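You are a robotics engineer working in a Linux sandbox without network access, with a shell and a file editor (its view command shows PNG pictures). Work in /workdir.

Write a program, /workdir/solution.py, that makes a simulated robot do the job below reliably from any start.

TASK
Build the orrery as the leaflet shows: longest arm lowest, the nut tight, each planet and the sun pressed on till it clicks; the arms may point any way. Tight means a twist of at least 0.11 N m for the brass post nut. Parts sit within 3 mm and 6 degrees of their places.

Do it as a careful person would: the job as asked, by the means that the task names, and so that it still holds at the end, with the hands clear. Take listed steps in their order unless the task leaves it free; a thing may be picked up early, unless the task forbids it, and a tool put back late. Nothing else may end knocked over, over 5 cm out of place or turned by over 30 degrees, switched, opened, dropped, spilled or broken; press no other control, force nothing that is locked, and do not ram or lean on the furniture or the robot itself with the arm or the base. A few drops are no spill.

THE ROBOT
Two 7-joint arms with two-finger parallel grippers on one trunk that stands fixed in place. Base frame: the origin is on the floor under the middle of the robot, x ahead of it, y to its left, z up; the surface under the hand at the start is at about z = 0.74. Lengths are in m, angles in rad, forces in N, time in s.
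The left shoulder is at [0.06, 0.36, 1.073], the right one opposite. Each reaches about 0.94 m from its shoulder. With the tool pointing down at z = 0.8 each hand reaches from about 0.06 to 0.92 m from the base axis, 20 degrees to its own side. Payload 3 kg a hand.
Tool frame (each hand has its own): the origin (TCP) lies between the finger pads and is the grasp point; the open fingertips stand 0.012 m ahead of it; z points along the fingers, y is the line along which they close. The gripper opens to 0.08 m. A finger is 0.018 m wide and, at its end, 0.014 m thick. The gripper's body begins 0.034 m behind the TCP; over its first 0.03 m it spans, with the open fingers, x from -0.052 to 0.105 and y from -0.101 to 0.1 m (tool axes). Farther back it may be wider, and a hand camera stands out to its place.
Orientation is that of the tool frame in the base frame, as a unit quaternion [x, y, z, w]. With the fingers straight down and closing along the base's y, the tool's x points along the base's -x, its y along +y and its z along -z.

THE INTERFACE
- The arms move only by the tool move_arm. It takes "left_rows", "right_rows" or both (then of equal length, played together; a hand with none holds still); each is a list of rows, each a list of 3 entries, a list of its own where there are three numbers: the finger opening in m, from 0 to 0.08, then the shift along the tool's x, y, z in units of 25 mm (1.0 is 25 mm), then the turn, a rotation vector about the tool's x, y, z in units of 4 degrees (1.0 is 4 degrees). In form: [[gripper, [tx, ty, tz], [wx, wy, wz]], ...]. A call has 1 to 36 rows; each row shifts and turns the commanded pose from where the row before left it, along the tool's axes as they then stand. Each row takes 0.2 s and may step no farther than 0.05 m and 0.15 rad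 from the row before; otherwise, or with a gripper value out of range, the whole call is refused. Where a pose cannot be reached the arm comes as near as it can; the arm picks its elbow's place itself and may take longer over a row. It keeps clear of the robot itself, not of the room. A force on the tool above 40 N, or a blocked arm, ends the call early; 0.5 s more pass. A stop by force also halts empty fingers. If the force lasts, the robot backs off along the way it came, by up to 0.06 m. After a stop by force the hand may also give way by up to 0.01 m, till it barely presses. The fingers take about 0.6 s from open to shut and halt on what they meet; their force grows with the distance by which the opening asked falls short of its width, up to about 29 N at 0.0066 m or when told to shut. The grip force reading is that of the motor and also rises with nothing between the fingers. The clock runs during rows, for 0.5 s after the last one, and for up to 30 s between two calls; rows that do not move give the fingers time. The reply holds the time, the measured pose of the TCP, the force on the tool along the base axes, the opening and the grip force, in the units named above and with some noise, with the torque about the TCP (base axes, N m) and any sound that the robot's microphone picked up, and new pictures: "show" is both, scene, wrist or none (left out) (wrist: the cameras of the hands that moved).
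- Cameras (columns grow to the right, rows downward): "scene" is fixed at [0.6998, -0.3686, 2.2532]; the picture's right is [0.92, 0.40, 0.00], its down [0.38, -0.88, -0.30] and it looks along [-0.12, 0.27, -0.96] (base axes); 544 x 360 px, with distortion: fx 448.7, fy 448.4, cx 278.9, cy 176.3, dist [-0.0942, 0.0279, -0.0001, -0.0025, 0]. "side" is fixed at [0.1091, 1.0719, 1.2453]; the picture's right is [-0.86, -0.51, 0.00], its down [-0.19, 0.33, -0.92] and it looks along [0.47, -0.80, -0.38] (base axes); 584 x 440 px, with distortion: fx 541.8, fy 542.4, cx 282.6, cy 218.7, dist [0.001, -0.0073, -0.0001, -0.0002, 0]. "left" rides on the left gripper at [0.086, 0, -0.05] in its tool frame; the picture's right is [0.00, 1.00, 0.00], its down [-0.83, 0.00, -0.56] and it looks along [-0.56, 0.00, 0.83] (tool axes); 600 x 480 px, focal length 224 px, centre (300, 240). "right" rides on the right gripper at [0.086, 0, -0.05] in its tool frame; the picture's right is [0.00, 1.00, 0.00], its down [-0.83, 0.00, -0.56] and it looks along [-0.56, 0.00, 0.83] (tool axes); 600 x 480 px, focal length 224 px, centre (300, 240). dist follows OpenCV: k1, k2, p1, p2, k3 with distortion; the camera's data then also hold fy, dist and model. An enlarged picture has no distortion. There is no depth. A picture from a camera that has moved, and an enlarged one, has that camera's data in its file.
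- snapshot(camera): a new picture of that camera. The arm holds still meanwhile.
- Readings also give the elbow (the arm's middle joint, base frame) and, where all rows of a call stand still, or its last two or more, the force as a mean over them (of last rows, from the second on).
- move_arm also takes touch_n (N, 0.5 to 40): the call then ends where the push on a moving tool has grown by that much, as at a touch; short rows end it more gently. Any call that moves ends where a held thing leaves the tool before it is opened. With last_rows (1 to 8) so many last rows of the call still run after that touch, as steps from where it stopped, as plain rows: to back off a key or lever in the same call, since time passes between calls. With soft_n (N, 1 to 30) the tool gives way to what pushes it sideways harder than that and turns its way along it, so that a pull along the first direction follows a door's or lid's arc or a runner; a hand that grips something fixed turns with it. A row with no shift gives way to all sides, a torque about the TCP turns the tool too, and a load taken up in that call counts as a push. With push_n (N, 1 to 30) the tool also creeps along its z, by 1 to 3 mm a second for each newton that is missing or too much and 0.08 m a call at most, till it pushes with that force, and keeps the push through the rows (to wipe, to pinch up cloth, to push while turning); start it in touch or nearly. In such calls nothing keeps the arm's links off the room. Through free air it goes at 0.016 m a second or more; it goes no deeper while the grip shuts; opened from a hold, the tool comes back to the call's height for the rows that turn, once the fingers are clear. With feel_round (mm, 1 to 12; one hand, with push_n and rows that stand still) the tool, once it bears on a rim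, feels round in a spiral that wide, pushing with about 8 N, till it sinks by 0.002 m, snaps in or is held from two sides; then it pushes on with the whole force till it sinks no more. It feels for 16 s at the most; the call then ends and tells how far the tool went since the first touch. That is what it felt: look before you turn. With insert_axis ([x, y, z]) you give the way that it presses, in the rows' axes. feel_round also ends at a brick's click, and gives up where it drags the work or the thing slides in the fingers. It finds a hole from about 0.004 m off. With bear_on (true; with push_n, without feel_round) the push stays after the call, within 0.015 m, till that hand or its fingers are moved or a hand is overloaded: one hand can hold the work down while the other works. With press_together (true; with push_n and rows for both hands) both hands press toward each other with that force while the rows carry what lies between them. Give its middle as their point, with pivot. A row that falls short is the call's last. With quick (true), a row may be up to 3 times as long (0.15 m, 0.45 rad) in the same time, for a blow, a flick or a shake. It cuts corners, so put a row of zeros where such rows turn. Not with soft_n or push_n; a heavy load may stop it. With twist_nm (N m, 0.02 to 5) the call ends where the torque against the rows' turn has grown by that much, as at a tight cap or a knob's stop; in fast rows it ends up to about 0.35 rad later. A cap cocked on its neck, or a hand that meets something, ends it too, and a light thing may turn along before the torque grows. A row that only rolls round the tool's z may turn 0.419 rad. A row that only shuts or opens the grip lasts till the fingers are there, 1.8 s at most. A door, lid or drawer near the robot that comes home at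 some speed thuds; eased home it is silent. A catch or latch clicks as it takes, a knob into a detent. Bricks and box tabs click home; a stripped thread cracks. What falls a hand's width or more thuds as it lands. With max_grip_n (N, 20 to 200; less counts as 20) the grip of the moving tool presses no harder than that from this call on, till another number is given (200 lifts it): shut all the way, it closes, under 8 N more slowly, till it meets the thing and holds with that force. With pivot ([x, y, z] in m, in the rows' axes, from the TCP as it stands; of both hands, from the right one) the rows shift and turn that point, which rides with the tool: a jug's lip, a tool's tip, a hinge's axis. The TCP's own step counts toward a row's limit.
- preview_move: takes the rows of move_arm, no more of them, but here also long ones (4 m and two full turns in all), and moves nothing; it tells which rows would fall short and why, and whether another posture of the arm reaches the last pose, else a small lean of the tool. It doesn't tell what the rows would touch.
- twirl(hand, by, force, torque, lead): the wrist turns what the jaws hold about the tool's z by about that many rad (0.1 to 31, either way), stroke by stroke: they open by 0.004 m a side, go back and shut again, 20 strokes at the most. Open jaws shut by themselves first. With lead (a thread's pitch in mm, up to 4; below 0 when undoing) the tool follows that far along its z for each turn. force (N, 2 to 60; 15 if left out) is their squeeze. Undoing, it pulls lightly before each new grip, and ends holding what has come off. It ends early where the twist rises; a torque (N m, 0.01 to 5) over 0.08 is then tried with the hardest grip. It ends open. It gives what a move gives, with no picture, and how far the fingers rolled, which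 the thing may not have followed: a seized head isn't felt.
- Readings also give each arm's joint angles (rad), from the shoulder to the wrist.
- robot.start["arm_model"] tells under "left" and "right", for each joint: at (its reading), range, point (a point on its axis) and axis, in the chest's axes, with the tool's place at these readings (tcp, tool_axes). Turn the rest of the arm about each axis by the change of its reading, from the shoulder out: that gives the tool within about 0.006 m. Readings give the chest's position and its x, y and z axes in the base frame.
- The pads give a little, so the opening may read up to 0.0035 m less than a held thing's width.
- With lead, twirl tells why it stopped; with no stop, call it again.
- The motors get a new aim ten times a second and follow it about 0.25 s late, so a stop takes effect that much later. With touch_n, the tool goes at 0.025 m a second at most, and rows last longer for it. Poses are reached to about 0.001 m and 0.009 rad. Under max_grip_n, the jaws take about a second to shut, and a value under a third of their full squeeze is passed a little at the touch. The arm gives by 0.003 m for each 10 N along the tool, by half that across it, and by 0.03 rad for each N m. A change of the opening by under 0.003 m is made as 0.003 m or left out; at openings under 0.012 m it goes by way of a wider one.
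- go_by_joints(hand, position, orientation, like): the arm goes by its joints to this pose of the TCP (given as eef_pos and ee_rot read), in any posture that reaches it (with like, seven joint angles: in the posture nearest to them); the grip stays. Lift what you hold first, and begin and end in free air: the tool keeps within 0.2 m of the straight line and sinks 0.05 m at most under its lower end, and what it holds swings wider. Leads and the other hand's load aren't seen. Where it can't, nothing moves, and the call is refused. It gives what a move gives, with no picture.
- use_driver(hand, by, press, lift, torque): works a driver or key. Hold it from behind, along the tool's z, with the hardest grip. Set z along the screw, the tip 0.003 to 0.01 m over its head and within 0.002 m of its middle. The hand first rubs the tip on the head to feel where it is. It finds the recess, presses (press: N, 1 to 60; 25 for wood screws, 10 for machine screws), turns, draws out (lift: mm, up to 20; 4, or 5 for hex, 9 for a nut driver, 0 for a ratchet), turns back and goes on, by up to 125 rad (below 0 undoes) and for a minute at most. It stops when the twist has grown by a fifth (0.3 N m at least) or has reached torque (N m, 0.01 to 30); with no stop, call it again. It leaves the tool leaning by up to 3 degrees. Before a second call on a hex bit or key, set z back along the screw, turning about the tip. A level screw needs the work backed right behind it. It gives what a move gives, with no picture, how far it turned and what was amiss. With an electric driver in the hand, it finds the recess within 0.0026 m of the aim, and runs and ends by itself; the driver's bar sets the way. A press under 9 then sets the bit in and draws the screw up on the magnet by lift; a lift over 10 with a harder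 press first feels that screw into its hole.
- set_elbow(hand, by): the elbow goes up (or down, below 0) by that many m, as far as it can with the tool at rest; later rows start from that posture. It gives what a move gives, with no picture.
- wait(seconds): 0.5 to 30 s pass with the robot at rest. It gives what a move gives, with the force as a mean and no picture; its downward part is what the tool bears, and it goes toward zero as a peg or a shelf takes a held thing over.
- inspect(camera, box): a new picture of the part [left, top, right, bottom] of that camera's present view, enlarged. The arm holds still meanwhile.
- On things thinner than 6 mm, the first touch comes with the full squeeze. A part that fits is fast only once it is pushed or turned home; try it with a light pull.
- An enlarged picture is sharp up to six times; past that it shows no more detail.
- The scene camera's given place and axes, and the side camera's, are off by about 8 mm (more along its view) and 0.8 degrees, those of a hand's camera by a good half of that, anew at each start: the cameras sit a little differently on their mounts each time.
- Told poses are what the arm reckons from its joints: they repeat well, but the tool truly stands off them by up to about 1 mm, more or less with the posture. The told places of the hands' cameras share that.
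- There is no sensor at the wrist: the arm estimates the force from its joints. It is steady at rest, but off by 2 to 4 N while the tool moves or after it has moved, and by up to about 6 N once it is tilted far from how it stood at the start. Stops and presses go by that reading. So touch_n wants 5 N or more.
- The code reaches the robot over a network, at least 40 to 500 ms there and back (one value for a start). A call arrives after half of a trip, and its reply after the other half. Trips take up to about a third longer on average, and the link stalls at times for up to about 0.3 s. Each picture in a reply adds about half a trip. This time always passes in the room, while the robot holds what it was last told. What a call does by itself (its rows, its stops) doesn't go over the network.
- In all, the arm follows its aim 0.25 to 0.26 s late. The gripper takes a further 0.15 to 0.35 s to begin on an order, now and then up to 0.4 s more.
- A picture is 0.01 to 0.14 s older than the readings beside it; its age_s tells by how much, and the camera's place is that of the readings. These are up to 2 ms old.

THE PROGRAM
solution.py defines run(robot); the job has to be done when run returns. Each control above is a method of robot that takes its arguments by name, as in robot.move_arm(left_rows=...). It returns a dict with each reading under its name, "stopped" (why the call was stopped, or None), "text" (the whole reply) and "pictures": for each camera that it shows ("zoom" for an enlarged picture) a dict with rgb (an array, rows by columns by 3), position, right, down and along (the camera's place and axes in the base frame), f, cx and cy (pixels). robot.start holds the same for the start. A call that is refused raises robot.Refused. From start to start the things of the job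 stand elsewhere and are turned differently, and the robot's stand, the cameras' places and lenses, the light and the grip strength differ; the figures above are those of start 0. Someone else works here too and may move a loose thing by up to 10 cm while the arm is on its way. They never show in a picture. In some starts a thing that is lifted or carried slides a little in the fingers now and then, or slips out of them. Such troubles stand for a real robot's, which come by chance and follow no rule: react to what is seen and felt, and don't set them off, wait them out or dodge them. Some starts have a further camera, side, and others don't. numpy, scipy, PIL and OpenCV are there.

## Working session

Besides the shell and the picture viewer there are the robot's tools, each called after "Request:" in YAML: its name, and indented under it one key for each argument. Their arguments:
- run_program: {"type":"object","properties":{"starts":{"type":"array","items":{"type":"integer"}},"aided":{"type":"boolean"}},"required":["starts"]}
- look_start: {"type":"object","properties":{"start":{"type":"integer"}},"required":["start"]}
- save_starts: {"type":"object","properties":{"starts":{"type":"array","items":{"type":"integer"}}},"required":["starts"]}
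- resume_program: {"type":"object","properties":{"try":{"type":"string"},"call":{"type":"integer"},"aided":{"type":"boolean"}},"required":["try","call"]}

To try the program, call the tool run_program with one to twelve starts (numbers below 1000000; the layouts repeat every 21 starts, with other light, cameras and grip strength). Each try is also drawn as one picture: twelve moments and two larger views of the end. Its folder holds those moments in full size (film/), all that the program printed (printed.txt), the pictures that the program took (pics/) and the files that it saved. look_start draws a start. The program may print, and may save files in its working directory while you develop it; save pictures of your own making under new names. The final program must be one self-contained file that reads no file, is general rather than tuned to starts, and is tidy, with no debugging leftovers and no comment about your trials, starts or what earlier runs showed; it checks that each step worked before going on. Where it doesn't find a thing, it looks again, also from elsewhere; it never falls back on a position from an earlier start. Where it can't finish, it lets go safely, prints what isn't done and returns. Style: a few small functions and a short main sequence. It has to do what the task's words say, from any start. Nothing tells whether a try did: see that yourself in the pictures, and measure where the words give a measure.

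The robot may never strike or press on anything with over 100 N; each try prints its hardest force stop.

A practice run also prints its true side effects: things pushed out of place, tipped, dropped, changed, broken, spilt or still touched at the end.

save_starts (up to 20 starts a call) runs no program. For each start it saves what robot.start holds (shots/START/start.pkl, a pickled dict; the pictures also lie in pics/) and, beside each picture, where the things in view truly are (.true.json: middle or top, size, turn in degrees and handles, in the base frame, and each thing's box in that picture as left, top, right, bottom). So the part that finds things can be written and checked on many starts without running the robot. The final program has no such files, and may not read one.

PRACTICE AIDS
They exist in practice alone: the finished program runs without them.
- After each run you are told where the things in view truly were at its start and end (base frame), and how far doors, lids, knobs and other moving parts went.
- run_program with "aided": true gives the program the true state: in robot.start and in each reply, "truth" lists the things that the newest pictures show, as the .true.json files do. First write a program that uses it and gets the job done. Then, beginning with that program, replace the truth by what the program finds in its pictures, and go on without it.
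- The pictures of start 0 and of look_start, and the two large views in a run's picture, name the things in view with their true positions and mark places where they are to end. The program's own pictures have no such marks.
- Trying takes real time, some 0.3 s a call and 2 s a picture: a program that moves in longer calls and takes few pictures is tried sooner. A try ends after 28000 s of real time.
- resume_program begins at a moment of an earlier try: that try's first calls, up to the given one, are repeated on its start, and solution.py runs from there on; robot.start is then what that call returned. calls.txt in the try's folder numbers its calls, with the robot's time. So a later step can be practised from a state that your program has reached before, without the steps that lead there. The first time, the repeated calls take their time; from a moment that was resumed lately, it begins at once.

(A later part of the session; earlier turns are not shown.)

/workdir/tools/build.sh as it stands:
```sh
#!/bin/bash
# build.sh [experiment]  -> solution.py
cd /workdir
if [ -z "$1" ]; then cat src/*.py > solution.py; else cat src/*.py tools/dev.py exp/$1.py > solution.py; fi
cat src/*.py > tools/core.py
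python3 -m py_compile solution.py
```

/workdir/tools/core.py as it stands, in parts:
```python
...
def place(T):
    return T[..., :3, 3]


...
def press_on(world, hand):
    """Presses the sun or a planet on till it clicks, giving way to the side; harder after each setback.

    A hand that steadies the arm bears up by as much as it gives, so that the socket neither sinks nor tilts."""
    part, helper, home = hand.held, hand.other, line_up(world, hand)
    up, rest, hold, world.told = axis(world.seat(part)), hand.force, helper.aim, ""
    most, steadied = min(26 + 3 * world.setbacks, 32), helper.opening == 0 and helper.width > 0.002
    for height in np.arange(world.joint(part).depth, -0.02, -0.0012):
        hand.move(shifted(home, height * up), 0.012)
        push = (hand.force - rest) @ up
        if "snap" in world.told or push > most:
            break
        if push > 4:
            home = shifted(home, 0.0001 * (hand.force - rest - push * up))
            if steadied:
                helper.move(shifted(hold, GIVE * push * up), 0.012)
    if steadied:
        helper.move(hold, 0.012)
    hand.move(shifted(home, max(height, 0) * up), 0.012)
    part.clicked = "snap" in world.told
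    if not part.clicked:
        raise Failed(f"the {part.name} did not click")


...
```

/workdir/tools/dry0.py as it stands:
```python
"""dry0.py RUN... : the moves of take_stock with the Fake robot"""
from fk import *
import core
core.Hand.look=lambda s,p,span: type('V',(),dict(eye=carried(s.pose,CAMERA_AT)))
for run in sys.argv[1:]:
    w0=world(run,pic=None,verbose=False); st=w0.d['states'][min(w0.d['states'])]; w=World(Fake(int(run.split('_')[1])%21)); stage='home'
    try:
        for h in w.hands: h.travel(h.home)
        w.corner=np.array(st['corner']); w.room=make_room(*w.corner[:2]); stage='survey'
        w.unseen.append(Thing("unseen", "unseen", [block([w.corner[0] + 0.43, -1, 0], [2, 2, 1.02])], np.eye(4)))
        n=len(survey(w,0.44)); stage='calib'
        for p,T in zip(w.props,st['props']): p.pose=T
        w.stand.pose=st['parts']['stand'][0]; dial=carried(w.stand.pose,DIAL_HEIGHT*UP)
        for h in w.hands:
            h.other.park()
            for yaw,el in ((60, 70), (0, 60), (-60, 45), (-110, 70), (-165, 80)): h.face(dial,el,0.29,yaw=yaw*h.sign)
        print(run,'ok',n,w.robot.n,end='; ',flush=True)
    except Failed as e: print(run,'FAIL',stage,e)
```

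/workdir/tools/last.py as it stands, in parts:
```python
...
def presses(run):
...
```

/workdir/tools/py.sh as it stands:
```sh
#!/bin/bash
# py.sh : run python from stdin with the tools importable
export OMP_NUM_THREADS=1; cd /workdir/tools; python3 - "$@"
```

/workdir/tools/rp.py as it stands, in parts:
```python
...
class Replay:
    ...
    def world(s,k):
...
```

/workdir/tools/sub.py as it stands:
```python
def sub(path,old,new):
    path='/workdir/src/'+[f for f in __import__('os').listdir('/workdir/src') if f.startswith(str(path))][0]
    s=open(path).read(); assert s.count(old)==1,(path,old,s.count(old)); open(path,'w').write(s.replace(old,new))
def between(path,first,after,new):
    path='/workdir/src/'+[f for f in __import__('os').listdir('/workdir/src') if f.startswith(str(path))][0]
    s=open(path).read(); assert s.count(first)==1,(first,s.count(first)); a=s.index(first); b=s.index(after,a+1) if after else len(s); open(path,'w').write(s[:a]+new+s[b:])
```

```bash
cd /workdir; cat tools/presses.py; cd tools; timeout 200 python3 presses.py 67 | cut -c1-260 | head -100
```

```text
"""presses.py RUN [regex]: force profile of each press: lean, last miss, then (sunk mm: Fz)"""
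import sys,re,glob
for d in sorted(glob.glob(f'/workdir/runs/{int(sys.argv[1]):03d}_start*')):
    step=None; rows=[]; miss=''; n=0
    for l in open(d+'/printed.txt'):
        if l.startswith('STEP'): step=l[5:].split(' at ')[0]
        if not step or 'arm' in step or step in('nut','ring'): continue
        m=re.match(r"#(\d+) t=\d+ ([LR]) move +\[([^]]*)\] y(\S+) p(\S+) F \[([^]]*)\]",l)
        if l.startswith('miss'): miss=re.sub(r' +',' ',l[5:].strip()); rows=[]; n+=1
        elif m and miss:
            rows.append((m[2],[float(x) for x in m[3].split(',')],[int(x) for x in m[6].split(',')],m[5]))
        if ('snap' in l or 'not click' in l) and rows:
            rows=[r for r in rows if r[0]==rows[0][0] and r[1][2]<rows[0][1][2]+0.002]
            print(d.split('start')[1],step,n,miss,'p'+rows[0][3],' '.join(f"{1000*(rows[0][1][2]-r[1][2]):.0f}:{r[2][2]-rows[0][2][2]}" for r in rows[1:]),'SNAP' if 'snap' in l else 'NO'); rows=[]; miss=''; n=0
150 sun 2 [-0.13 0.1 2.38] 0.2 w0.85 p22 1:0 2:2 2:3 3:4 3:6 5:6 5:8 5:9 6:11 6:13 6:13 6:14 7:16 10:13 SNAP
150 mars 3 [0.12 0.21 2.43] 0.4 w0.79 p35 1:0 2:0 2:3 3:4 4:4 4:5 5:8 5:9 6:11 6:14 6:17 6:20 7:21 10:16 11:18 11:19 11:21 13:22 13:24 17:2 21:11 22:15 10:-11 NO
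150 mars 6 [-0.34 -0.27 1.39] 0.3 w0.81 p46 1:1 2:1 3:2 3:6 4:6 5:8 5:10 6:11 6:13 7:15 7:17 7:20 8:22 11:17 12:17 13:18 13:20 14:21 15:21 16:22 22:7 22:9 10:-12 NO
151 sun 6 [0.44 0.18 2.24] 0.1 w0.82 [ 1. -0.5 -0.8] p22 1:0 2:1 3:3 3:4 4:6 5:7 5:9 5:10 5:12 6:13 6:15 6:16 6:17 9:15 9:15 SNAP
151 mars 5 [0.18 0.01 2.06] 0.2 w0.77 p36 1:1 2:3 3:4 3:5 4:7 5:6 6:6 SNAP
151 earth 8 [-0.13 0.12 1.75] 0.3 w0.81 [ 1.3 -0.2 0.2] p33 1:1 2:1 2:3 2:4 3:6 4:8 4:9 6:7 7:7 SNAP
151 venus 3 [0.03 0.09 1.64] 0.4 w0.77 p77 1:1 1:2 2:4 2:6 3:7 3:9 4:9 5:9 7:7 SNAP
151 mercury 5 [ 0.14 -0.2 2.43] 0.3 w0.73 p41 1:1 2:2 2:5 4:4 4:5 5:7 5:8 6:8 8:6 SNAP
151 neptune 3 [-0.05 0.14 2.55] 0.3 w0.81 p31 1:1 2:2 2:3 2:3 3:5 4:8 6:5 SNAP
151 uranus 5 [0.13 0.09 2.65] 0.8 w0.83 p32 1:1 2:2 2:3 3:4 3:6 5:5 6:5 7:5 SNAP
151 saturn 6 [0.09 0.41 2.12] 0.7 w0.83 p32 0:1 2:3 2:4 2:7 3:8 4:12 4:12 4:13 5:14 6:15 6:15 7:16 SNAP
151 jupiter 5 [ 0.19 -0.14 2.26] 1.3 w0.80 p33 0:2 0:5 0:9 0:11 0:12 1:14 1:16 1:17 1:19 2:21 2:22 2:24 2:26 3:27 3:28 2:10 NO
151 jupiter 4 [0.16 0.3 1.88] 0.4 w0.86 p27 0:1 1:2 2:3 2:4 2:6 2:8 3:9 4:10 4:12 4:13 5:14 5:15 8:12 SNAP
152 sun 2 [-0.07 0.1 2.82] 0.1 w0.81 p22 1:1 1:3 2:3 3:6 3:7 4:7 4:9 5:11 5:13 5:14 6:16 6:18 6:19 9:16 SNAP
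152 mars 6 [-0.15 0.26 2.27] 0.3 w0.79 p37 0:1 1:3 2:4 3:7 3:6 3:7 4:8 5:9 7:7 SNAP
152 earth 4 [-0.05 0.19 2.39] 0.2 w0.84 p35 1:0 2:1 2:4 3:4 4:4 5:6 6:7 6:7 7:8 6:12 6:14 6:16 7:18 7:19 11:15 SNAP
155 sun 3 [0.11 0.32 2.07] 0.6 w0.80 p22 1:1 1:2 2:4 2:6 3:6 3:7 4:8 4:10 5:13 5:14 5:15 6:17 6:19 6:21 9:17 SNAP
155 mars 5 [-0.24 0.14 1.88] 0.2 w0.78 p36 1:1 2:3 2:4 3:6 3:7 3:8 4:9 6:8 7:8 SNAP
155 earth 9 [-0.07 -0.05 1.26] 0.4 w0.80 p31 1:1 1:2 2:3 3:4 4:5 5:4 6:4 7:4 8:4 SNAP
155 venus 6 [-0.21 0.2 1.81] 0.2 w0.80 p33 1:1 2:1 3:3 3:4 4:4 4:6 6:5 8:5 SNAP
155 mercury 4 [ 0.19 -0.21 2.4 ] 0.2 w0.71 p51 1:0 2:2 3:4 3:4 5:4 5:4 6:7 8:7 9:7 SNAP
155 neptune 8 [-0.28 -0.36 2.17] 0.0 w0.82 p29 1:1 2:2 3:2 4:3 5:4 5:5 6:5 7:5 SNAP
155 uranus 7 [-0.04 -0.17 2.62] 0.3 w0.78 p28 1:1 2:3 2:5 3:5 4:6 4:7 6:5 7:5 SNAP
155 saturn 10 [-0.14 0.19 2.68] 0.2 w0.76 p30 1:0 2:1 2:3 2:5 2:6 3:7 3:8 4:9 4:12 5:14 7:11 SNAP
155 jupiter 7 [-0.25 -0.17 2.04] 0.3 w0.81 p32 1:1 2:2 3:4 3:4 4:6 4:9 5:10 5:11 8:7 SNAP
156 sun 2 [ 0.02 -0.31 1.95] 0.3 w0.81 p43 1:0 2:2 2:4 3:5 3:6 4:7 5:7 5:11 5:12 6:13 6:15 6:17 7:18 7:20 10:16 SNAP
156 mars 6 [-0.1 -0.36 1.94] 0.3 w0.69 p35 1:2 1:4 2:4 2:6 3:6 3:6 4:9 5:10 5:10 8:6 SNAP
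156 earth 9 [0.44 0.15 2.16] 0.3 w0.77 p32 1:2 2:4 2:5 3:6 4:8 4:9 6:7 SNAP
156 venus 6 [-0.14 -0.26 2.91] 0.5 w0.78 p33 1:2 2:4 2:4 3:6 4:6 4:6 5:8 7:6 SNAP
156 mercury 5 [0.06 0.46 2.33] 0.2 w0.62 p41 1:1 2:2 2:5 3:7 4:8 5:9 6:11 6:11 7:13 10:9 SNAP
156 neptune 8 [0.12 0.06 2.35] 0.2 w0.74 p41 1:2 2:3 2:4 3:5 4:6 4:8 6:8 7:9 SNAP
156 uranus 5 [-0.04 -0.01 2.15] 0.3 w0.74 p43 1:2 2:2 3:4 4:5 4:5 5:8 6:7 8:6 SNAP
156 saturn 6 [0.1 0.24 2.78] 0.1 w0.70 p32 1:1 1:4 2:4 2:6 3:7 4:8 4:10 4:12 5:14 5:15 8:11 SNAP
156 jupiter 8 [-0.12 0.15 2.23] 1.0 w0.77 p27 1:2 2:3 3:3 3:4 4:7 4:9 5:10 6:12 7:13 7:14 9:12 SNAP
157 sun 6 [ 0.11 -0.15 2.38] 0.2 w0.78 [ 0.1 0.7 -0.7] p22 1:0 2:1 3:3 3:4 4:6 4:7 5:8 5:8 5:10 6:12 6:13 6:14 7:15 10:13 SNAP
157 mars 4 [-0.11 0.01 2.4 ] 0.1 w0.73 p36 1:1 2:4 2:4 3:5 4:5 5:6 6:5 SNAP
157 earth 5 [0.07 0.16 2.11] 0.4 w0.73 p54 1:1 1:2 2:3 3:5 3:7 4:9 6:6 SNAP
157 venus 4 [-0.24 -0.14 2.85] 0.7 w0.73 p32 1:2 2:3 2:4 3:5 3:6 4:7 5:10 5:10 6:12 9:8 SNAP
157 mercury 4 [ 0.25 -0.06 2.39] 0.6 w0.70 p39 1:1 2:2 3:3 3:3 4:4 5:5 5:7 6:6 7:7 9:7 SNAP
157 neptune 6 [0.06 0.15 2.25] 0.4 w0.79 p30 1:1 2:2 3:3 4:4 4:4 5:5 7:5 7:5 SNAP
157 uranus 9 [-0.24 -0.34 2.29] 0.4 w0.76 p40 1:1 2:3 3:4 4:5 4:5 5:7 7:5 8:5 SNAP
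157 saturn 7 [0.16 0.39 1.69] 0.3 w0.77 p30 1:1 2:3 2:5 2:8 2:9 3:10 3:11 4:13 4:14 5:16 8:14 SNAP
157 jupiter 5 [-0.28 0.05 2.99] 0.3 w0.84 p33 1:2 1:3 2:6 2:7 3:8 3:11 3:12 4:13 4:16 5:17 5:18 6:19 9:17 SNAP
159 sun 4 [-0.14 0.05 2.05] 0.1 w0.80 p20 1:0 2:2 2:4 3:5 3:8 4:9 5:11 5:12 5:14 6:15 6:16 6:18 7:20 9:18 SNAP
159 mars 4 [-0.37 0.14 2.07] 0.1 w0.79 p35 1:1 2:3 3:4 4:5 4:6 5:8 5:10 6:13 7:14 7:15 7:18 8:20 10:17 13:11 14:12 SNAP
159 earth 8 [-0. 0.02 1.83] 0.3 w0.75 p33 0:2 1:3 2:4 2:5 3:7 4:8 5:10 7:7 SNAP
159 venus 8 [-0.09 0.21 2.65] 0.5 w0.72 p54 1:1 1:3 2:4 4:5 4:5 4:7 7:5 7:6 SNAP
159 mercury 3 [ 0.2 -0.12 2.71] 0.0 w0.66 p40 1:0 2:1 3:2 3:3 4:4 5:5 6:5 7:4 8:6 SNAP
159 neptune 8 [-0.3 0.07 1.67] 0.4 w0.83 p30 0:0 2:2 2:3 3:3 3:6 4:7 4:9 5:10 7:10 8:9 SNAP
159 uranus 6 [ 0.12 -0.27 2.24] 0.2 w0.65 p61 1:1 2:3 2:4 4:6 4:8 4:10 7:6 SNAP
159 saturn 7 [-0.07 -0.02 2.64] 0.5 w0.79 p32 0:0 1:2 1:4 1:6 2:7 3:8 4:10 3:11 6:9 SNAP
159 jupiter 5 [0.08 0.12 2.08] 0.6 w0.81 p25 0:1 1:2 2:6 2:8 3:8 4:10 4:12 4:13 5:15 6:17 6:18 7:18 8:17 10:16 SNAP
160 sun 5 [0.19 0.01 1.88] 0.1 w0.84 p22 1:0 1:2 2:3 2:5 3:6 4:6 4:8 5:10 5:12 5:13 6:13 6:16 6:17 7:19 9:16 SNAP
160 mars 6 [ 0.08 -0.34 1.32] 0.3 w0.68 p51 1:1 1:2 2:2 3:3 3:6 4:6 4:7 5:10 5:11 8:9 SNAP
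160 earth 3 [-0.3 0.1 2.07] 0.2 w0.88 p36 0:1 1:2 2:4 3:5 4:7 4:8 5:8 6:8 6:11 7:11 10:7 SNAP
160 venus 5 [-0.2 0.15 1.94] 1.4 w0.80 p58 1:2 2:5 2:5 3:7 3:9 4:9 4:7 7:8 SNAP
160 mercury 4 [-0.19 -0.24 2.77] 0.2 w0.76 p51 1:1 2:4 3:5 3:9 4:8 5:9 6:10 6:11 8:10 9:9 SNAP
160 neptune 5 [-0.27 0.02 2.39] 0.5 w0.77 p63 1:2 2:4 3:7 4:7 4:7 6:6 7:6 SNAP
160 uranus 6 [0.19 0.07 2.24] 0.1 w0.83 p10 1:0 2:1 3:2 4:3 4:3 6:4 8:4 SNAP
160 saturn 8 [ 0.27 -0.26 2.12] 0.4 w0.75 [0.1 1.1 1.2] p28 0:1 1:2 1:3 2:5 2:6 3:6 4:8 4:7 5:10 5:12 5:14 5:16 6:16 9:14 SNAP
160 jupiter 4 [0.01 0.04 3.29] 1.0 w0.87 p18 1:2 1:4 2:6 1:9 2:10 3:12 4:12 4:16 5:17 5:18 8:17 SNAP
161 sun 2 [-0.29 -0.16 2.3 ] 0.3 w0.84 p55 1:0 2:2 3:4 3:5 3:6 5:8 5:9 5:11 5:12 6:13 6:15 6:17 7:17 7:19 7:20 11:16 SNAP
161 mars 9 [-0.27 -0.13 2.41] 0.6 w0.79 p35 0:2 1:4 2:5 1:7 2:8 3:9 3:12 3:12 3:13 6:9 SNAP
161 earth 5 [0.15 0.21 2.12] 0.3 w0.87 p30 1:1 2:3 2:4 3:4 4:6 4:7 6:5 8:6 SNAP
161 venus 8 [ 0.33 -0.05 2.04] 0.5 w0.80 p32 0:1 1:1 2:2 2:4 3:4 3:5 3:6 4:8 4:8 5:10 5:11 9:8 SNAP
161 mercury 8 [ 0.06 -0.2 1.82] 0.1 w0.69 p41 1:0 2:0 3:1 4:2 4:3 5:3 6:4 7:4 8:5 SNAP
161 neptune 4 [-0.07 -0.12 1.54] 0.3 w0.73 p41 0:1 2:3 3:4 3:6 4:7 4:8 6:6 SNAP
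161 uranus 10 [0.18 0.18 1.74] 0.3 w0.81 p41 0:1 1:2 2:3 3:4 4:5 5:6 6:6 7:6 SNAP
161 saturn 9 [-0.31 -0.12 2.37] 0.4 w0.79 p31 1:2 1:4 1:7 1:8 2:10 3:10 3:11 4:14 4:16 5:17 8:14 SNAP
161 jupiter 6 [-0.05 -0.09 2.31] 0.3 w0.86 p36 1:1 2:3 2:4 2:7 2:9 3:10 4:12 4:13 4:15 5:16 6:17 6:18 9:16 SNAP
162 sun 7 [ 0.4 -0.32 1.79] 0.2 w0.76 p21 1:-1 2:0 3:3 3:4 4:5 4:7 5:6 6:9 6:9 6:12 6:13 6:15 7:17 7:18 10:16 11:17 SNAP
162 mars 6 [-0.2 0.2 1.87] 0.5 w0.79 p32 1:0 2:1 3:2 4:3 4:5 5:4 7:4 SNAP
162 earth 7 [-0.05 -0.07 2.39] 0.5 w0.78 p32 1:1 2:3 2:4 3:5 4:6 5:8 6:6 7:5 SNAP
162 venus 9 [-0.34 -0.26 1.8 ] 0.3 w0.76 p35 1:1 2:2 3:4 3:5 4:6 5:7 6:8 6:9 9:6 SNAP
162 mercury 4 [-0.04 -0.41 1.81] 0.1 w0.71 p51 1:0 1:1 2:3 3:6 3:6 4:7 5:8 5:8 6:11 8:9 10:9 SNAP
162 neptune 7 [-0.23 -0.06 2.44] 0.2 w0.81 p30 1:2 2:3 2:6 2:7 3:8 4:10 4:11 5:13 8:10 SNAP
162 uranus 9 [ 0.01 -0.09 2.27] 0.1 w0.83 p25 1:0 2:2 3:2 4:4 4:4 5:5 5:7 7:6 8:6 SNAP
162 saturn 6 [-0.17 -0.31 2.26] 0.2 w0.72 p30 0:1 1:3 1:5 2:6 2:8 2:10 3:11 3:12 4:14 4:14 5:16 6:16 7:17 7:17 8:18 10:15 SNAP
162 jupiter 5 [ 0.22 -0.07 2.48] 0.5 w0.87 p32 1:1 2:3 2:4 2:6 3:8 3:9 4:11 5:11 5:14 6:15 6:16 8:16 10:15 SNAP
163 sun 3 [-0.19 0.02 2.11] 0.1 w0.83 p22 1:0 2:0 2:1 3:2 3:3 4:4 4:6 5:8 5:10 6:12 6:13 6:14 6:14 6:15 7:16 10:11 SNAP
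163 mars 5 [-0.1 -0.13 2.45] 0.3 w0.74 p36 1:1 2:2 3:3 3:4 4:5 5:5 6:4 SNAP
163 earth 9 [-0.35 0.54 2.39] 0.3 w0.79 p30 1:-1 1:2 2:4 2:5 3:5 4:6 5:9 5:10 8:5 SNAP
163 venus 4 [ 0.04 -0.03 1.9 ] 0.4 w0.77 p43 0:1 1:1 3:3 3:4 4:5 4:6 5:7 5:8 7:6 SNAP
163 mercury 3 [-0.13 0.31 2.19] 0.2 w0.78 p86 1:0 2:2 3:4 4:6 5:4 6:5 6:6 8:4 9:4 SNAP
163 neptune 7 [-0.21 -0.14 1.83] 0.3 w0.79 p30 1:1 2:3 3:4 3:4 5:6 5:6 6:6 8:6 SNAP
163 uranus 6 [0.26 0.08 2.33] 0.5 w0.84 p42 1:0 1:1 3:1 3:3 4:3 5:5 5:6 5:7 8:5 SNAP
163 saturn 7 [0.11 0.02 2.68] 0.4 w0.82 p35 1:1 2:3 2:4 2:6 3:7 3:8 4:9 4:11 5:13 7:9 SNAP
163 jupiter 6 [-0.04 0.12 2.08] 0.5 w0.84 p37 0:0 2:2 2:3 2:3 3:5 3:9 4:11 4:11 5:12 5:12 6:15 8:13 SNAP
166 sun 2 [ 0.16 -0.17 2.02] 0.3 w0.81 p21 1:0 1:1 2:2 3:3 3:4 4:4 5:6 5:8 5:9 6:11 6:12 6:13 6:15 10:12 SNAP
166 mars 8 [0.18 0.34 2.39] 0.3 w0.79 p37 1:2 2:3 2:4 4:5 3:7 4:8 6:6 SNAP
166 earth 7 [-0.07 -0.11 2.47] 0.4 w0.83 p32 1:1 2:2 3:3 4:3 5:4 6:3 7:5 SNAP
166 venus 4 [-0.03 0.36 2.59] 0.1 w0.74 p33 1:1 2:3 3:3 3:4 4:6 5:6 6:5 8:5 SNAP
166 mercury 2 [-0.14 0.24 1.87] 0.4 w0.67 p40 1:0 1:1 2:3 3:4 3:4 4:7 5:9 5:8 6:10 6:13 6:16 9:10 SNAP
166 neptune 4 [-0.12 -0.06 1.73] 0.4 w0.79 p30 1:0 2:1 3:3 4:3 4:4 6:5 6:6 8:6 SNAP
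166 uranus 6 [0.38 0.02 2.74] 0.3 w0.75 p40 1:1 1:2 2:4 3:5 3:5 4:7 4:8 7:5 SNAP
166 saturn 7 [ 0.04 -0.34 2.92] 0.2 w0.78 p32 1:2 2:4 2:5 2:6 3:7 4:8 4:9 5:11 5:12 8:10 SNAP
166 jupiter 6 [ 0.26 -0.02 2.43] 0.2 w0.72 p32 1:2 1:2 2:4 2:7 3:9 3:10 4:11 5:11 5:12 7:11 8:12 SNAP
```

```bash
cd /workdir; ls runs | tail -14; d=runs/067_start150; ls $d $d/film | head -40; grep -n "STEP mars" $d/printed.txt; awk '/STEP mars at/{f=1} f' $d/printed.txt | cut -c1-150 | sed -n 1,130p
```

```text
066_start145
066_start146
067_start150
067_start151
067_start152
067_start155
067_start156
067_start157
067_start159
067_start160
067_start161
067_start162
067_start163
067_start166
runs/067_start150:
calls.txt
film
film.png
log.pkl
pics
printed.txt
solution.py

runs/067_start150/film:
00_0s.png
01_48s.png
02_110s.png
03_220s.png
04_344s.png
05_535s.png
06_734s.png
07_968s.png
08_1226s.png
09_1546s.png
10_1901s.png
11_2292s.png
369:STEP mars arm at call 314
798:STEP mars at call 663
STEP mars at call 663
#664 t=1344 R go_b  [0.4014, -0.3209, 1.0622] y40 p5 F [2, -2, 0] w 0.0213  
#665 t=1346 R go_b  [0.4428, -0.271, 0.9875] y75 p16 F [2, -1, -1] w 0.0213  
#666 t=1348 R go_b  [0.4579, -0.2369, 0.8945] y105 p20 F [4, -1, 0] w 0.0213  
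#667 pic183 right  
#668 t=1350 R go_b  [0.4516, -0.2265, 0.8891] y68 p11 F [3, 0, 0] w 0.0213  
#669 t=1352 R go_b  [0.446, -0.215, 0.8842] y30 p0 F [3, 0, 0] w 0.0213  
#670 t=1354 R go_b  [0.4398, -0.2025, 0.8808] y-8 p-5 F [2, -1, 0] w 0.0213  
#671 t=1356 R go_b  [0.4329, -0.1879, 0.8766] y-45 p-4 F [2, -1, 0] w 0.0213  
#672 pic184 right  
close mars True 0.72 [ 0.443 -0.203  0.757] 71
#673 t=1369 R go_b  [0.4255, -0.2904, 1.0143] y-22 p-2 F [2, 0, -1] w 0.0213 cpu11 
#674 t=1371 R go_b  [0.3395, -0.3805, 1.1201] y0 p0 F [1, 0, 0] w 0.0213  
#675 t=1372 L move  [0.6045, 0.0964, 1.06] y-135 p30 F [3, 0, 1] w 0.0312  
#676 t=1374 L go_b  [0.6053, 0.1263, 1.039] y-134 p-4 F [1, -1, 1] w 0.0312  
#677 t=1376 L go_b  [0.6041, 0.0961, 1.0599] y-144 p-33 F [2, 2, 1] w 0.0312  
#678 t=1378 L go_b  [0.4431, -0.2033, 0.8248] y-173 p-33 F [3, 1, 3] w 0.0312  
#679 t=1380 L move {'touch_n': 9} [0.4434, -0.2035, 0.7652] y-173 p-33 F [1, 0, 3] w 0.0312  
#680 t=1382 L move  [0.4434, -0.2034, 0.7652] y-173 p-33 F [1, 0, 3] w 0.0135  
#681 t=1385 L move {'touch_n': 12} [0.4437, -0.2032, 0.8251] y-173 p-33 F [2, 0, 1] w 0.0135  
#682 t=1388 L go_b  [0.5642, -0.1762, 0.8254] y-150 p-32 F [1, 0, 2] w 0.0135  
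#683 t=1392 L move {'touch_n': 9} [0.5633, -0.1763, 0.7654] y-150 p-32 F [2, 0, 4] w 0.0135  
#684 t=1393 L move  [0.5635, -0.176, 0.7654] y-150 p-32 F [2, 0, 4] w 0.0244  
#685 t=1394 L move  [0.5437, -0.1874, 0.8031] y-150 p-32 F [2, 1, 2] w 0.0244  
LAID
#686 t=1397 L go_b  [0.6104, 0.0548, 1.0107] y-99 p-22 F [2, 0, 2] w 0.0244  
#687 t=1399 L go_b  [0.5078, 0.277, 1.1213] y-47 p-8 F [2, -1, 2] w 0.0244  
#688 t=1401 L go_b  [0.3397, 0.3791, 1.1198] y0 p-0 F [2, 0, 2] w 0.0244  
#689 t=1403 R go_b  [0.4884, -0.3311, 1.0381] y-6 p12 F [2, -2, 1] w 0.0213  
#690 t=1405 R go_b  [0.5324, -0.1729, 0.896] y-0 p20 F [1, -2, 0] w 0.0213  
#691 pic185 right  
#692 t=1407 R go_b  [0.5573, -0.192, 0.8959] y31 p11 F [1, -2, 0] w 0.0213  
#693 t=1409 R go_b  [0.5699, -0.2009, 0.8953] y65 p0 F [0, -1, -1] w 0.0213  
#694 t=1411 R go_b  [0.575, -0.1981, 0.8953] y99 p-0 F [1, -1, 0] w 0.0213  
#695 t=1413 R go_b  [0.5749, -0.181, 0.8998] y135 p10 F [1, -1, -2] w 0.0213  
#696 pic186 right  
close mars True 0.70 [ 0.563 -0.176  0.756] 70
#697 t=1425 R go_b  [0.5239, -0.2595, 1.0164] y91 p6 F [2, -1, -1] w 0.0213 cpu10 
#698 t=1427 R go_b  [0.4387, -0.3291, 1.09] y47 p2 F [1, -1, -1] w 0.0213  
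#699 t=1429 R go_b  [0.3398, -0.3801, 1.1201] y-0 p-0 F [2, 0, 0] w 0.0213  
#700 t=1431 L move  [0.3402, 0.3799, 1.1199] y0 p-0 F [2, -1, 2] w 0.0315  
#701 t=1433 L go_b  [0.5771, 0.1856, 1.0875] y-72 p-15 F [1, 1, 1] w 0.0315  
#702 t=1436 L go_b  [0.5628, -0.1762, 0.8247] y-150 p-33 F [1, 1, 3] w 0.0315  
#703 t=1439 L move {'touch_n': 9} [0.563, -0.1762, 0.7653] y-150 p-33 F [1, 0, 3] w 0.0315  
#704 t=1440 L move  [0.563, -0.1762, 0.7653] y-150 p-33 F [1, 0, 3] w 0.0135  
#705 t=1443 L move {'touch_n': 12} [0.5635, -0.1754, 0.8248] y-150 p-33 F [0, -1, 1] w 0.0135  
SOLO
#706 t=1449 L go_b  [0.5801, -0.032, 0.9513] y-153 p-5 F [1, 0, 3] w 0.0135 cpu4 
#707 t=1451 L go_b  [0.511, 0.036, 1.1036] y-177 p35 F [3, 0, 1] w 0.0135  
#708 t=1452 L go_b  [0.4758, 0.0972, 0.9431] y-177 p35 F [1, -2, 2] w 0.0135  
#709 t=1454 R go_b  [0.4527, -0.1351, 1.1065] y45 p28 F [2, -2, 0] w 0.0213  
#710 t=1456 R go_b  [0.4308, 0.032, 1.015] y60 p40 F [2, -2, -1] w 0.0213  
#711 pic187 left  
#712 pic188 right  
held 0.5 [-0.4 -0.   0. ]
base 0.97
miss* [-1.78  1.34 23.08] 0.7 w0.80 [-0.5 -0.7  1.1]
#713 t=1462 L move  [0.473, 0.0958, 0.9313] y-177 p35 F [1, -1, 0] w 0.0135 cpu4 
#714 t=1463 L move  [0.474, 0.0971, 0.9224] y-177 p35 F [2, -1, 1] w 0.0135  
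#715 pic189 left  
#716 pic190 right  
miss [ 0.51 -0.06  1.8 ] 0.3 w0.79 
#717 t=1465 L move  [0.4735, 0.0957, 0.9316] y-177 p35 F [2, 0, 0] w 0.0135  
#718 t=1466 L move  [0.4748, 0.0971, 0.9231] y-177 p35 F [2, -1, 1] w 0.0135  
#719 pic191 left  
#720 pic192 right  
miss [0.12 0.21 2.43] 0.4 w0.79 
#721 t=1468 L move  [0.4747, 0.097, 0.9204] y-177 p35 F [3, -1, 2] w 0.0135  
#722 t=1469 L move  [0.4751, 0.0972, 0.9195] y-177 p35 F [3, -1, 2] w 0.0135  
#723 t=1470 L move  [0.4745, 0.0973, 0.9188] y-177 p35 F [2, -1, 2] w 0.0135  
#724 t=1471 L move  [0.4741, 0.0974, 0.9179] y-177 p35 F [1, 0, 5] w 0.0135  
#725 t=1472 L move  [0.4742, 0.0971, 0.9172] y-177 p35 F [0, 1, 6] w 0.0135  
#726 t=1473 L move  [0.4751, 0.0977, 0.9168] y-177 p35 F [1, 1, 6] w 0.0135  
#727 t=1474 L move  [0.4754, 0.0975, 0.9159] y-177 p35 F [1, 0, 7] w 0.0135  
#728 t=1475 L move  [0.4752, 0.0973, 0.9157] y-177 p35 F [1, 1, 10] w 0.0135  
#729 t=1475 L move  [0.4755, 0.0973, 0.915] y-177 p35 F [0, -1, 11] w 0.0135  
#730 t=1476 L move  [0.4756, 0.0976, 0.9146] y-177 p35 F [2, -1, 13] w 0.0135  
#731 t=1477 L move  [0.4762, 0.0974, 0.9142] y-177 p35 F [1, 0, 16] w 0.0135  
#732 t=1478 L move  [0.4763, 0.0975, 0.9141] y-177 p35 F [0, 1, 19] w 0.0135  
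#733 t=1479 L move  [0.4763, 0.0975, 0.914] y-177 p35 F [-1, 1, 22] w 0.0135  
#734 t=1480 L move  [0.4766, 0.0976, 0.9135] y-177 p35 F [-1, 1, 23] w 0.0135  
#735 t=1481 L move  [0.4765, 0.0973, 0.9102] y-177 p35 F [2, -1, 18] w 0.0134  
#736 t=1482 L move  [0.4764, 0.0976, 0.9096] y-177 p35 F [1, -2, 20] w 0.0133  
#737 t=1482 L move  [0.4765, 0.0977, 0.9096] y-177 p35 F [2, 0, 21] w 0.0133  
#738 t=1483 L move  [0.4767, 0.0976, 0.9091] y-177 p35 F [-1, 0, 23] w 0.0133  
#739 t=1484 L move  [0.4768, 0.0977, 0.9078] y-177 p35 F [2, -2, 24] w 0.0133  
#740 t=1485 L move  [0.4769, 0.0977, 0.9073] y-177 p35 F [0, 0, 26] w 0.0133  
#741 t=1486 L move  [0.4777, 0.0977, 0.903] y-177 p35 F [4, -2, 4] w 0.0111  
#742 t=1487 L move  [0.4758, 0.0985, 0.8996] y-177 p35 F [1, 1, 13] w 0.0097  
#743 t=1488 L move  [0.4756, 0.0991, 0.8986] y-177 p35 F [-2, 3, 17] w 0.0097  
#744 t=1490 L move  [0.4767, 0.0986, 0.9099] y-177 p35 F [10, -5, -9] w 0.0097  
#745 t=1492 L move  [0.4744, 0.0992, 0.9433] y-178 p35 F [2, 0, 1] w 0.0068  
Trying again: the mars did not click.
#746 t=1496 L go_b  [0.583, 0.4392, 1.0003] y-88 p35 F [2, -1, 0] w 0.0068  
#747 t=1498 L go_b  [0.5824, 0.4403, 0.8501] y-87 p35 F [1, 0, 1] w 0.0068  
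#748 t=1500 R go_b  [0.4605, 0.0698, 1.0514] y60 p30 F [2, -1, 0] w 0.0213  
#749 t=1501 R go_b  [0.5149, 0.0058, 1.0648] y45 p10 F [0, -1, 0] w 0.0213  
#750 pic193 right  
dial [0.5246 0.0657] [-175, -144, 155, -143, 152, -149, -4, 154]
SOLO
#751 t=1507 R go_b  [0.4713, -0.2306, 1.126] y23 p5 F [2, -2, -1] w 0.0213 cpu4 
#752 t=1509 R go_b  [0.3395, -0.3805, 1.12] y0 p-0 F [1, -1, 0] w 0.0213  
#753 t=1511 L go_b  [0.5826, 0.4398, 0.8896] y-87 p35 F [2, 0, 0] w 0.0068  
#754 t=1512 L go_b  [0.5267, 0.227, 0.926] y-165 p29 F [2, -1, 1] w 0.0068  
#755 t=1514 L go_b  [0.4406, 0.1042, 0.983] y124 p36 F [3, 0, 1] w 0.0068  
#756 t=1515 L go_b  [0.4406, 0.1038, 0.9432] y124 p36 F [1, 0, 3] w 0.0068  
Trying again: the right hand finds no room.
#757 t=1546 L go_b  [0.4403, 0.104, 0.9836] y124 p36 F [4, -1, 0] w 0.0068 cpu130 
#758 t=1549 L go_b  [0.5831, 0.4393, 0.9702] y167 p36 F [2, 0, 0] w 0.0068  
#759 t=1552 L go_b  [0.587, 0.4486, 0.9588] y-151 p18 F [1, -1, 1] w 0.0068  
#760 t=1554 L go_b  [0.5892, 0.4547, 0.9495] y-98 p-12 F [0, 1, 1] w 0.0068  
#761 t=1556 L go_b  [0.5904, 0.4583, 0.9422] y-54 p-23 F [3, 0, 1] w 0.0068  
#762 t=1558 L go_b  [0.5906, 0.4567, 0.9364] y-12 p-12 F [2, 1, 0] w 0.0068  
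#763 t=1560 L go_b  [0.5876, 0.4509, 0.9328] y36 p9 F [1, -1, 2] w 0.0068  
#764 t=1562 L go_b  [0.583, 0.4399, 0.9305] y79 p18 F [2, -1, 0] w 0.0068  
#765 t=1564 R go_b  [0.4665, -0.2098, 1.1294] y-1 p4 F [1, -2, -1] w 0.0213  
#766 t=1566 R go_b  [0.4671, 0.0651, 1.0646] y0 p10 F [0, -3, 0] w 0.0213  
#767 pic194 right  
dial [0.5247 0.0656] [-175, -144, 155, -143, 153, -149, -4, 154]
SOLO
#768 t=1572 R go_b  [0.4662, -0.2097, 1.13] y-1 p5 F [1, -1, 1] w 0.0213 cpu4 
#769 t=1574 R go_b  [0.3401, -0.3797, 1.12] y0 p0 F [2, -2, 0] w 0.0213  
#770 t=1576 L go_b  [0.5711, 0.4493, 0.9223] y50 p6 F [2, 0, 1] w 0.0068  
#771 t=1578 L go_b  [0.5642, 0.4512, 0.9171] y19 p-3 F [2, -1, -1] w 0.0068  
#772 t=1580 L go_b  [0.5626, 0.4476, 0.9159] y-11 p1 F [3, -1, 2] w 0.0068  
#773 t=1582 L go_b  [0.569, 0.4426, 0.9204] y-45 p19 F [1, 0, 0] w 0.0068  
#774 t=1584 L go_b  [0.5826, 0.4402, 0.9305] y-74 p36 F [3, 1, 2] w 0.0068  
#775 t=1586 L go_b  [0.4386, 0.117, 0.9444] y-115 p36 F [1, 1, 1] w 0.0068  
#776 t=1589 R go_b  [0.4655, -0.251, 1.1006] y-5 p24 F [1, -2, 0] w 0.0213  
#777 t=1591 R go_b  [0.3983, 0.0292, 1.0269] y15 p40 F [0, -2, 0] w 0.0213  
```

```bash
cd /workdir; sed -n 150,240p src/60_planning.py
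```

```text
        touch, start = backs[(gaps > 0).argmax()], backs[(gaps > 0.008).argmax()]
        arc, rest = world.round_post(np.linspace(start, by + touch, 30)) @ middle, [p for p in moving if p not in pushed]
        beside = gaps_at(world.round_post(touch)[None] @ middle, gripper(0).beads, rest)[0]
        for hand in world.hands if beside > 0.002 else []:
            q, gaps = hand.check_way(arc[::-4], HOVER * UP, 0, fixed + hand.other.parked, 0.002)
            gap = min(gaps.min(), beside, hand.check_way(arc[:1], HOVER * UP, 0, world.things(), 0.002)[1][0])
            if gap > 0.002 and abs(np.diff(q, axis=0)).max() < 0.8:
                options.append((0.01 / gap + abs(pitch) / 40 + 0.5 * (turned % 180 > 0) + world.jitter(1)[0], hand, arc))
    return min(options, key=lambda option: option[0])[1:] if options else None


def fouls(world, part, grasp):
    """Whether a fingertip would land on the socket's rim before the planet is home."""
    rim = world.joint(part).tip + PIN_LENGTH * UP + 0.0055 * toward(YAWS)
    return part.kind == "planet" and gripper(handle(part)[1] - 0.0015).at(inv(grasp)).gap(rim).min() < 0.0003


def seatings(world, hand, part, grasp, things):
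    """Tool poses that put the part on its seat, with their postures and costs."""
    turns = np.array([0, 5, -5, 10, -10, 18, -18]) if part.kind == "arm" else YAWS
    seats, opening = world.seat(part) @ pose(np.zeros(3), spin(turns)), handle(part)[1] + RELEASE
    goals, joint = seats @ inv(grasp), world.joint(part)
    way = (joint.depth + 0.025) * UP
    q, gaps = hand.check_way(goals, way, opening, things, 0.0015)
    gaps = np.minimum(gaps, hand.check_way(goals, -RETREAT * axis(goals), opening, things, 0.0015)[1])
    if part.kind == "arm":
        bar = part.beads[part.beads[:, 0] > 0.03]
        for rise in np.linspace(0.003 * UP, way, 12):
            gaps = np.minimum(gaps, gaps_at(shifted(seats, rise), bar, things))
    eyes, others = carried(goals, CAMERA_AT) + joint.depth * UP, [thing for thing in things if thing is not joint.base]
    hidden = sum(~in_sight(eyes, world.mouth(part) + aside, others) for aside in 0.008 * toward(YAWS[::4]))
    costs = 0.01 / np.maximum(gaps, 1e-4) + abs(turns) / 3 * (part.kind == "arm") + 0.5 * hidden + world.jitter(len(gaps))
    return goals[gaps > 0.0015], q[gaps > 0.0015], costs[gaps > 0.0015]


def holds(world, helper, arm, things):
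    """Tool poses in which the helper can take the arm by its rod, with their postures and costs; the best first."""
    yaws, pitches, depths = grid(YAWS, [-100, -90, -82, 35, 45], [0.024, 0.032])
    poses = pose(carried(arm.pose, socket_top(arm) - depths[:, None] * UP), swing(UP, axis(arm.pose)) @ tool(yaws, pitches))
    q, gaps = helper.check_way(poses, -RETREAT * axis(poses), ROD_OPENING, things, 0.002)
    others = [thing for thing in things if thing is not arm]
    margin = gaps_at(poses, gripper(ROD_OPENING).beads, others)
    costs = 0.01 / np.maximum(np.minimum(margin, 3 * gaps), 1e-4) + 0.5 * (pitches > 0) + world.jitter(len(gaps))
    order = [k for k in np.argsort(costs) if gaps[k] > 0.002]
    return list(zip(poses[order], q[order], costs[order]))


def watchpoints(world, hand, part, goal, besides):
    """Where the other hand can watch from, among these things, while the part comes down till the tool is at the goal."""
    way = shifted(goal, np.array([[0], [world.joint(part).depth + LEAD_IN]]) * UP)
    bodies = [thing for q in hand.linkage.solve(way)[0] for thing in hand.body(q, handle(part)[1] + RELEASE)]
    return hand.other.viewpoints(world.mouth(part), 25, 0.2, besides + bodies, unlike=carried(goal, CAMERA_AT))


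def plan_watched(world, hand, part, grasp):
    """The tool's best pose with the part on its seat that both hands' cameras can watch, and no hold; else None."""
    things = world.things(part)
    tip = carried(inv(pose(CAMERA_AT, CAMERA_AXES)) @ grasp, world.joint(part).tip)
    if fouls(world, part, grasp) or (abs(tip[:2]) > tip[2] * np.array([1.27, 0.95])).any():
        return None
    goals, q, costs = seatings(world, hand, part, grasp, things + hand.other.parked)
    for goal in goals[np.argsort(costs + abs(q - hand.joints).max(1) / 4)[:6]]:
        lifted = part.at(shifted(goal, (world.joint(part).depth + LEAD_IN) * UP) @ grasp)
        for _ in watchpoints(world, hand, part, goal, things + [lifted]):
            return goal, None
    return None


def plan_steadied(world, hand, part, grasp):
    """The best pair of a planet's seating and the other hand's hold on its arm, both cameras seeing the socket; else None."""
    if fouls(world, part, grasp):
        return None
    things, width, plans = world.things(part), handle(part)[1], []
    goals, _, costs = seatings(world, hand, part, grasp, things)
    mouth, eyes = world.mouth(part) + 0.004 * UP, carried(goals, CAMERA_AT) + 0.011 * UP
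    for hold, posture, cost in holds(world, hand.other, world.joint(part).base, things)[:30] if len(goals) else []:
        helper, (eye, near) = hand.other.body(posture, ROD_OPENING), carried(hold, [CAMERA_AT - RETREAT * UP, CAMERA_AT])
        helper.append(helper[1].at(hold @ pose(-RETREAT * UP)))
        gaps = hand.check_way(goals, 0.035 * UP, width + RELEASE, helper, 0.005)[1]
        for k in np.flatnonzero(gaps > 0.005):
            over, apart = shifted(goals[k], 0.011 * UP), abs(90 - angle(eye - mouth, eyes[k] - mouth))
            both = [*things, helper[-1], gripper(width).at(over), part.at(shifted(world.seat(part), 0.011 * UP))]
            *seen, seen_near = in_sight(np.array([eye, eyes[k], near]), mouth, both, 0.004)
            if apart < 55 and all(seen):
                plans.append((cost + costs[k] + 0.02 / gaps[k] + (apart / 35) ** 2 - 2 * seen_near, goals[k], hold))
        if len(plans) > 20:
            break
    return min(plans, key=lambda plan: plan[0])[1:] if plans else None


def fit_plans(part, attempt):
```

```bash
cd /workdir; grep -n "PIN_LENGTH\|Joint(" src/*.py | head -20; cd tools; for r in 64 65 66 67; do python3 presses.py $r; done > /tmp/presses.txt; python3 - <<'E'
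import re
n=0
for l in open('/tmp/presses.txt'):
    pts=[(int(a),int(b)) for a,b in re.findall(r' (-?\d+):(-?\d+)',l)]
    n+=1
    for i,(t,f) in enumerate(pts):
        if t>7.5 and f>26-2.5*(t-7.5):
            if i<len(pts)-1: print(i,len(pts),l.strip()[:20],l.strip()[-110:])
            break
print(n)
E
```

```text
src/10_geometry.py:22:HUB_HEIGHT, SOCKET_HEIGHT, PEG_LENGTH, PIN_LENGTH = 0.011, 0.012, 0.011, 0.0075
src/15_things.py:162:        collar = PIN_LENGTH - PEG_LENGTH - radius
src/15_things.py:163:        tip, flange = collar - PIN_LENGTH, [drum(-0.0043, -0.001, 0.016)] * (name == "saturn")
src/50_world.py:62:            return Joint(self.stand, pose(height * UP, spin(PLANETS[name][-1])), np.zeros(3), POST_HEIGHT - height)
src/50_world.py:65:            return Joint(arm, pose(socket_top(arm) - tip - PIN_LENGTH * UP), tip, PIN_LENGTH)
src/50_world.py:67:            return Joint(self.stand, pose(SHOULDER_HEIGHT * UP), np.zeros(3), POST_HEIGHT - SHOULDER_HEIGHT)
src/50_world.py:69:            return Joint(self.parts["nut"], pose((NUT_HEIGHT + SUN_FLAT) * UP), -SUN_FLAT * UP, NUT_PIN_HEIGHT - NUT_HEIGHT)
src/50_world.py:70:        return Joint(self.parts["saturn"], pose(0.001 * UP), np.zeros(3), 0.01)
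src/60_planning.py:163:    rim = world.joint(part).tip + PIN_LENGTH * UP + 0.0055 * toward(YAWS)
11 13 61 neptune 11 [ 0.02 61 neptune 11 [ 0.02 -0.32 2.18] 0.4 w0.81 p54 1:1 2:3 3:4 4:7 4:9 5:13 5:15 6:19 6:20 7:23 7:26 8:27 10:29 NO
13 17 106 jupiter 4 [0.32  .06 1.94] 0.6 w0.72 p35 1:0 2:2 3:5 3:6 4:9 5:11 5:13 6:13 7:16 8:17 8:19 9:20 9:22 10:24 10:26 10:29 11:32 NO
12 14 110 jupiter 6 [0.06  iter 6 [0.06 0.29 2.19] 0.1 w0.81 p44 1:1 2:4 2:6 3:8 4:9 5:11 6:13 6:15 7:18 8:17 9:19 10:19 10:23 11:24 SNAP
13 18 119 venus 5 [ 0.24 - 2.67] 0.2 w0.73 p37 0:1 1:4 1:6 1:8 1:9 2:11 2:12 3:15 3:16 3:17 4:18 10:12 12:11 14:11 17:9 22:5 22:6 25:6 NO
11 14 126 jupiter 7 [-0.03 iter 7 [-0.03 0.04 1.73] 0.4 w0.86 p32 1:0 2:3 3:6 3:9 5:7 6:9 7:12 7:14 8:16 8:18 9:22 10:21 11:23 12:27 SNAP
11 13 137 jupiter 5 [-0.01  jupiter 5 [-0.01 -0.4 2.36] 0.2 w0.88 p33 1:3 2:4 2:7 3:9 4:10 5:13 6:14 7:15 7:18 8:19 8:21 10:22 12:23 SNAP
11 13 139 jupiter 8 [ 0.2  139 jupiter 8 [ 0.2 -0.04 1.85] 0.7 w0.74 p54 1:2 2:5 3:7 4:9 4:12 5:11 6:14 6:16 7:18 8:20 9:22 9:24 10:28 NO
13 18 139 jupiter 6 [-0.05 .09] 0.6 w0.81 p33 1:2 1:4 2:6 2:9 3:11 3:14 5:13 6:15 6:18 7:19 7:19 8:22 8:24 9:26 9:28 12:28 12:29 13:33 NO
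12 17 139 jupiter 8 [-0.09 .17 2.14] 0.3 w0.85 p33 1:1 2:3 2:6 3:9 4:9 5:11 5:14 6:15 7:18 7:20 8:21 8:24 9:24 10:27 11:28 11:30 12:32 NO
12 14 145 jupiter 5 [-0.25 jupiter 5 [-0.25 0.08 2.65] 0.5 w0.69 p44 1:2 2:4 2:6 3:8 3:10 5:9 6:10 6:12 7:15 8:17 8:20 9:22 9:24 10:26 NO
12 18 145 jupiter 5 [-0.02 0.5 w0.76 p46 0:3 1:6 2:10 2:12 3:12 3:14 3:16 4:19 5:22 6:22 8:22 14:9 15:11 15:16 15:18 15:21 15:25 15:28 NO
14 23 150 mars 3 [0.12 0.2 :3 3:4 4:4 4:5 5:8 5:9 6:11 6:14 6:17 6:20 7:21 10:16 11:18 11:19 11:21 13:22 13:24 17:2 21:11 22:15 10:-11 NO
14 23 150 mars 6 [-0.34 -0 2 3:6 4:6 5:8 5:10 6:11 6:13 7:15 7:17 7:20 8:22 11:17 12:17 13:18 13:20 14:21 15:21 16:22 22:7 22:9 10:-12 NO
400
```

```bash
cd /workdir; mkdir -p old_src/067; cp src/*.py old_src/067/; tools/py.sh <<'E'
from sub import *
sub(70,'''    A hand that steadies the arm bears up by as much as it gives, so that the socket neither sinks nor tilts."""''','''    A hand that steadies the arm bears up by as much as it gives, so that the socket neither sinks nor tilts.
    A tool that sinks past the seat without a click has missed the socket, and gives up."""''')
sub(70,'''        push = (hand.force - rest) @ up
        if "snap" in world.told or push > most:''','''        push, past = (hand.force - rest) @ up, (place(home) - place(hand.pose)) @ up
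        if "snap" in world.told or push > np.interp(past, [0.0035, 0.008], [most, 0]):''')
E
tools/build.sh; cd tools; (time timeout 500 python3 dry0.py 66_139 | tail -5) 2>&1 & (time timeout 500 python3 dry.py 66_144 | tail -25) 2>&1; wait
```

```text
66_139 ok 12 51; 
real	0m4.683s
user	0m3.042s
sys	0m0.372s
66_144 nepA 19c | uraA 24c | satA 20c | jupA 20c | marA 21c | earA 23c | venA 25c | merA 21c | nut:relay | sun 23c | mar 29c | earth:relay | ven 24c | mercury:relay | nep 28c | ura 21c | sat 29c | jup 24c | rin 22c

real	1m52.101s
user	2m35.226s
sys	0m5.835s
```

```bash
cd /workdir; cat tools/mk.py | head -60; grep -n "print\|open(\|import" solution.py; python3 -m pyflakes solution.py 2>&1 | head; awk 'length>130' solution.py | wc -l
```

```text
"""mk.py [RUN_START CALL] [python lines...]: builds solution.py with exp/full.py, resuming from a saved state."""
import sys,os,pickle,glob,numpy as np
a=sys.argv[1:]; cfg=''
def plain(x):
    if isinstance(x,dict): return {k:plain(v) for k,v in x.items()}
    if isinstance(x,(list,tuple)): return [plain(v) for v in x]
    return x.tolist() if isinstance(x,(np.ndarray,np.generic)) else x
if a and a[0][0].isdigit():
    r,_,s=a[0].partition('_'); d=pickle.load(open(glob.glob(f'/workdir/runs/{int(r):03d}_start{s or "*"}')[0]+'/log.pkl','rb'))
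    cfg=f"STATE={plain(d['states'][int(a[1])])!r}; BASE={a[1]}\n"; a=a[2:]
open('/workdir/exp/cur.py','w').write(open('/workdir/exp/full.py').read().replace('#CONFIG',cfg+'\n'.join(a)))
os.system('/workdir/tools/build.sh cur')
2:from contextlib import suppress
3:from dataclasses import dataclass, field, replace
4:from functools import cached_property, lru_cache
5:from itertools import islice, product
7:import cv2
8:import numpy as np
9:from numpy.linalg import inv, norm
10:from scipy.sparse.csgraph import dijkstra
11:from scipy.spatial.transform import Rotation
1186:        print(f"Trying again: {trouble}.")
2189:        print("The orrery is built.")
2191:        print(f"Stopped: {trouble}. Not done: {', '.join(name for name in ORDER if not world.parts[name].fitted)}.")
python3.13: No module named pyflakes
0
```

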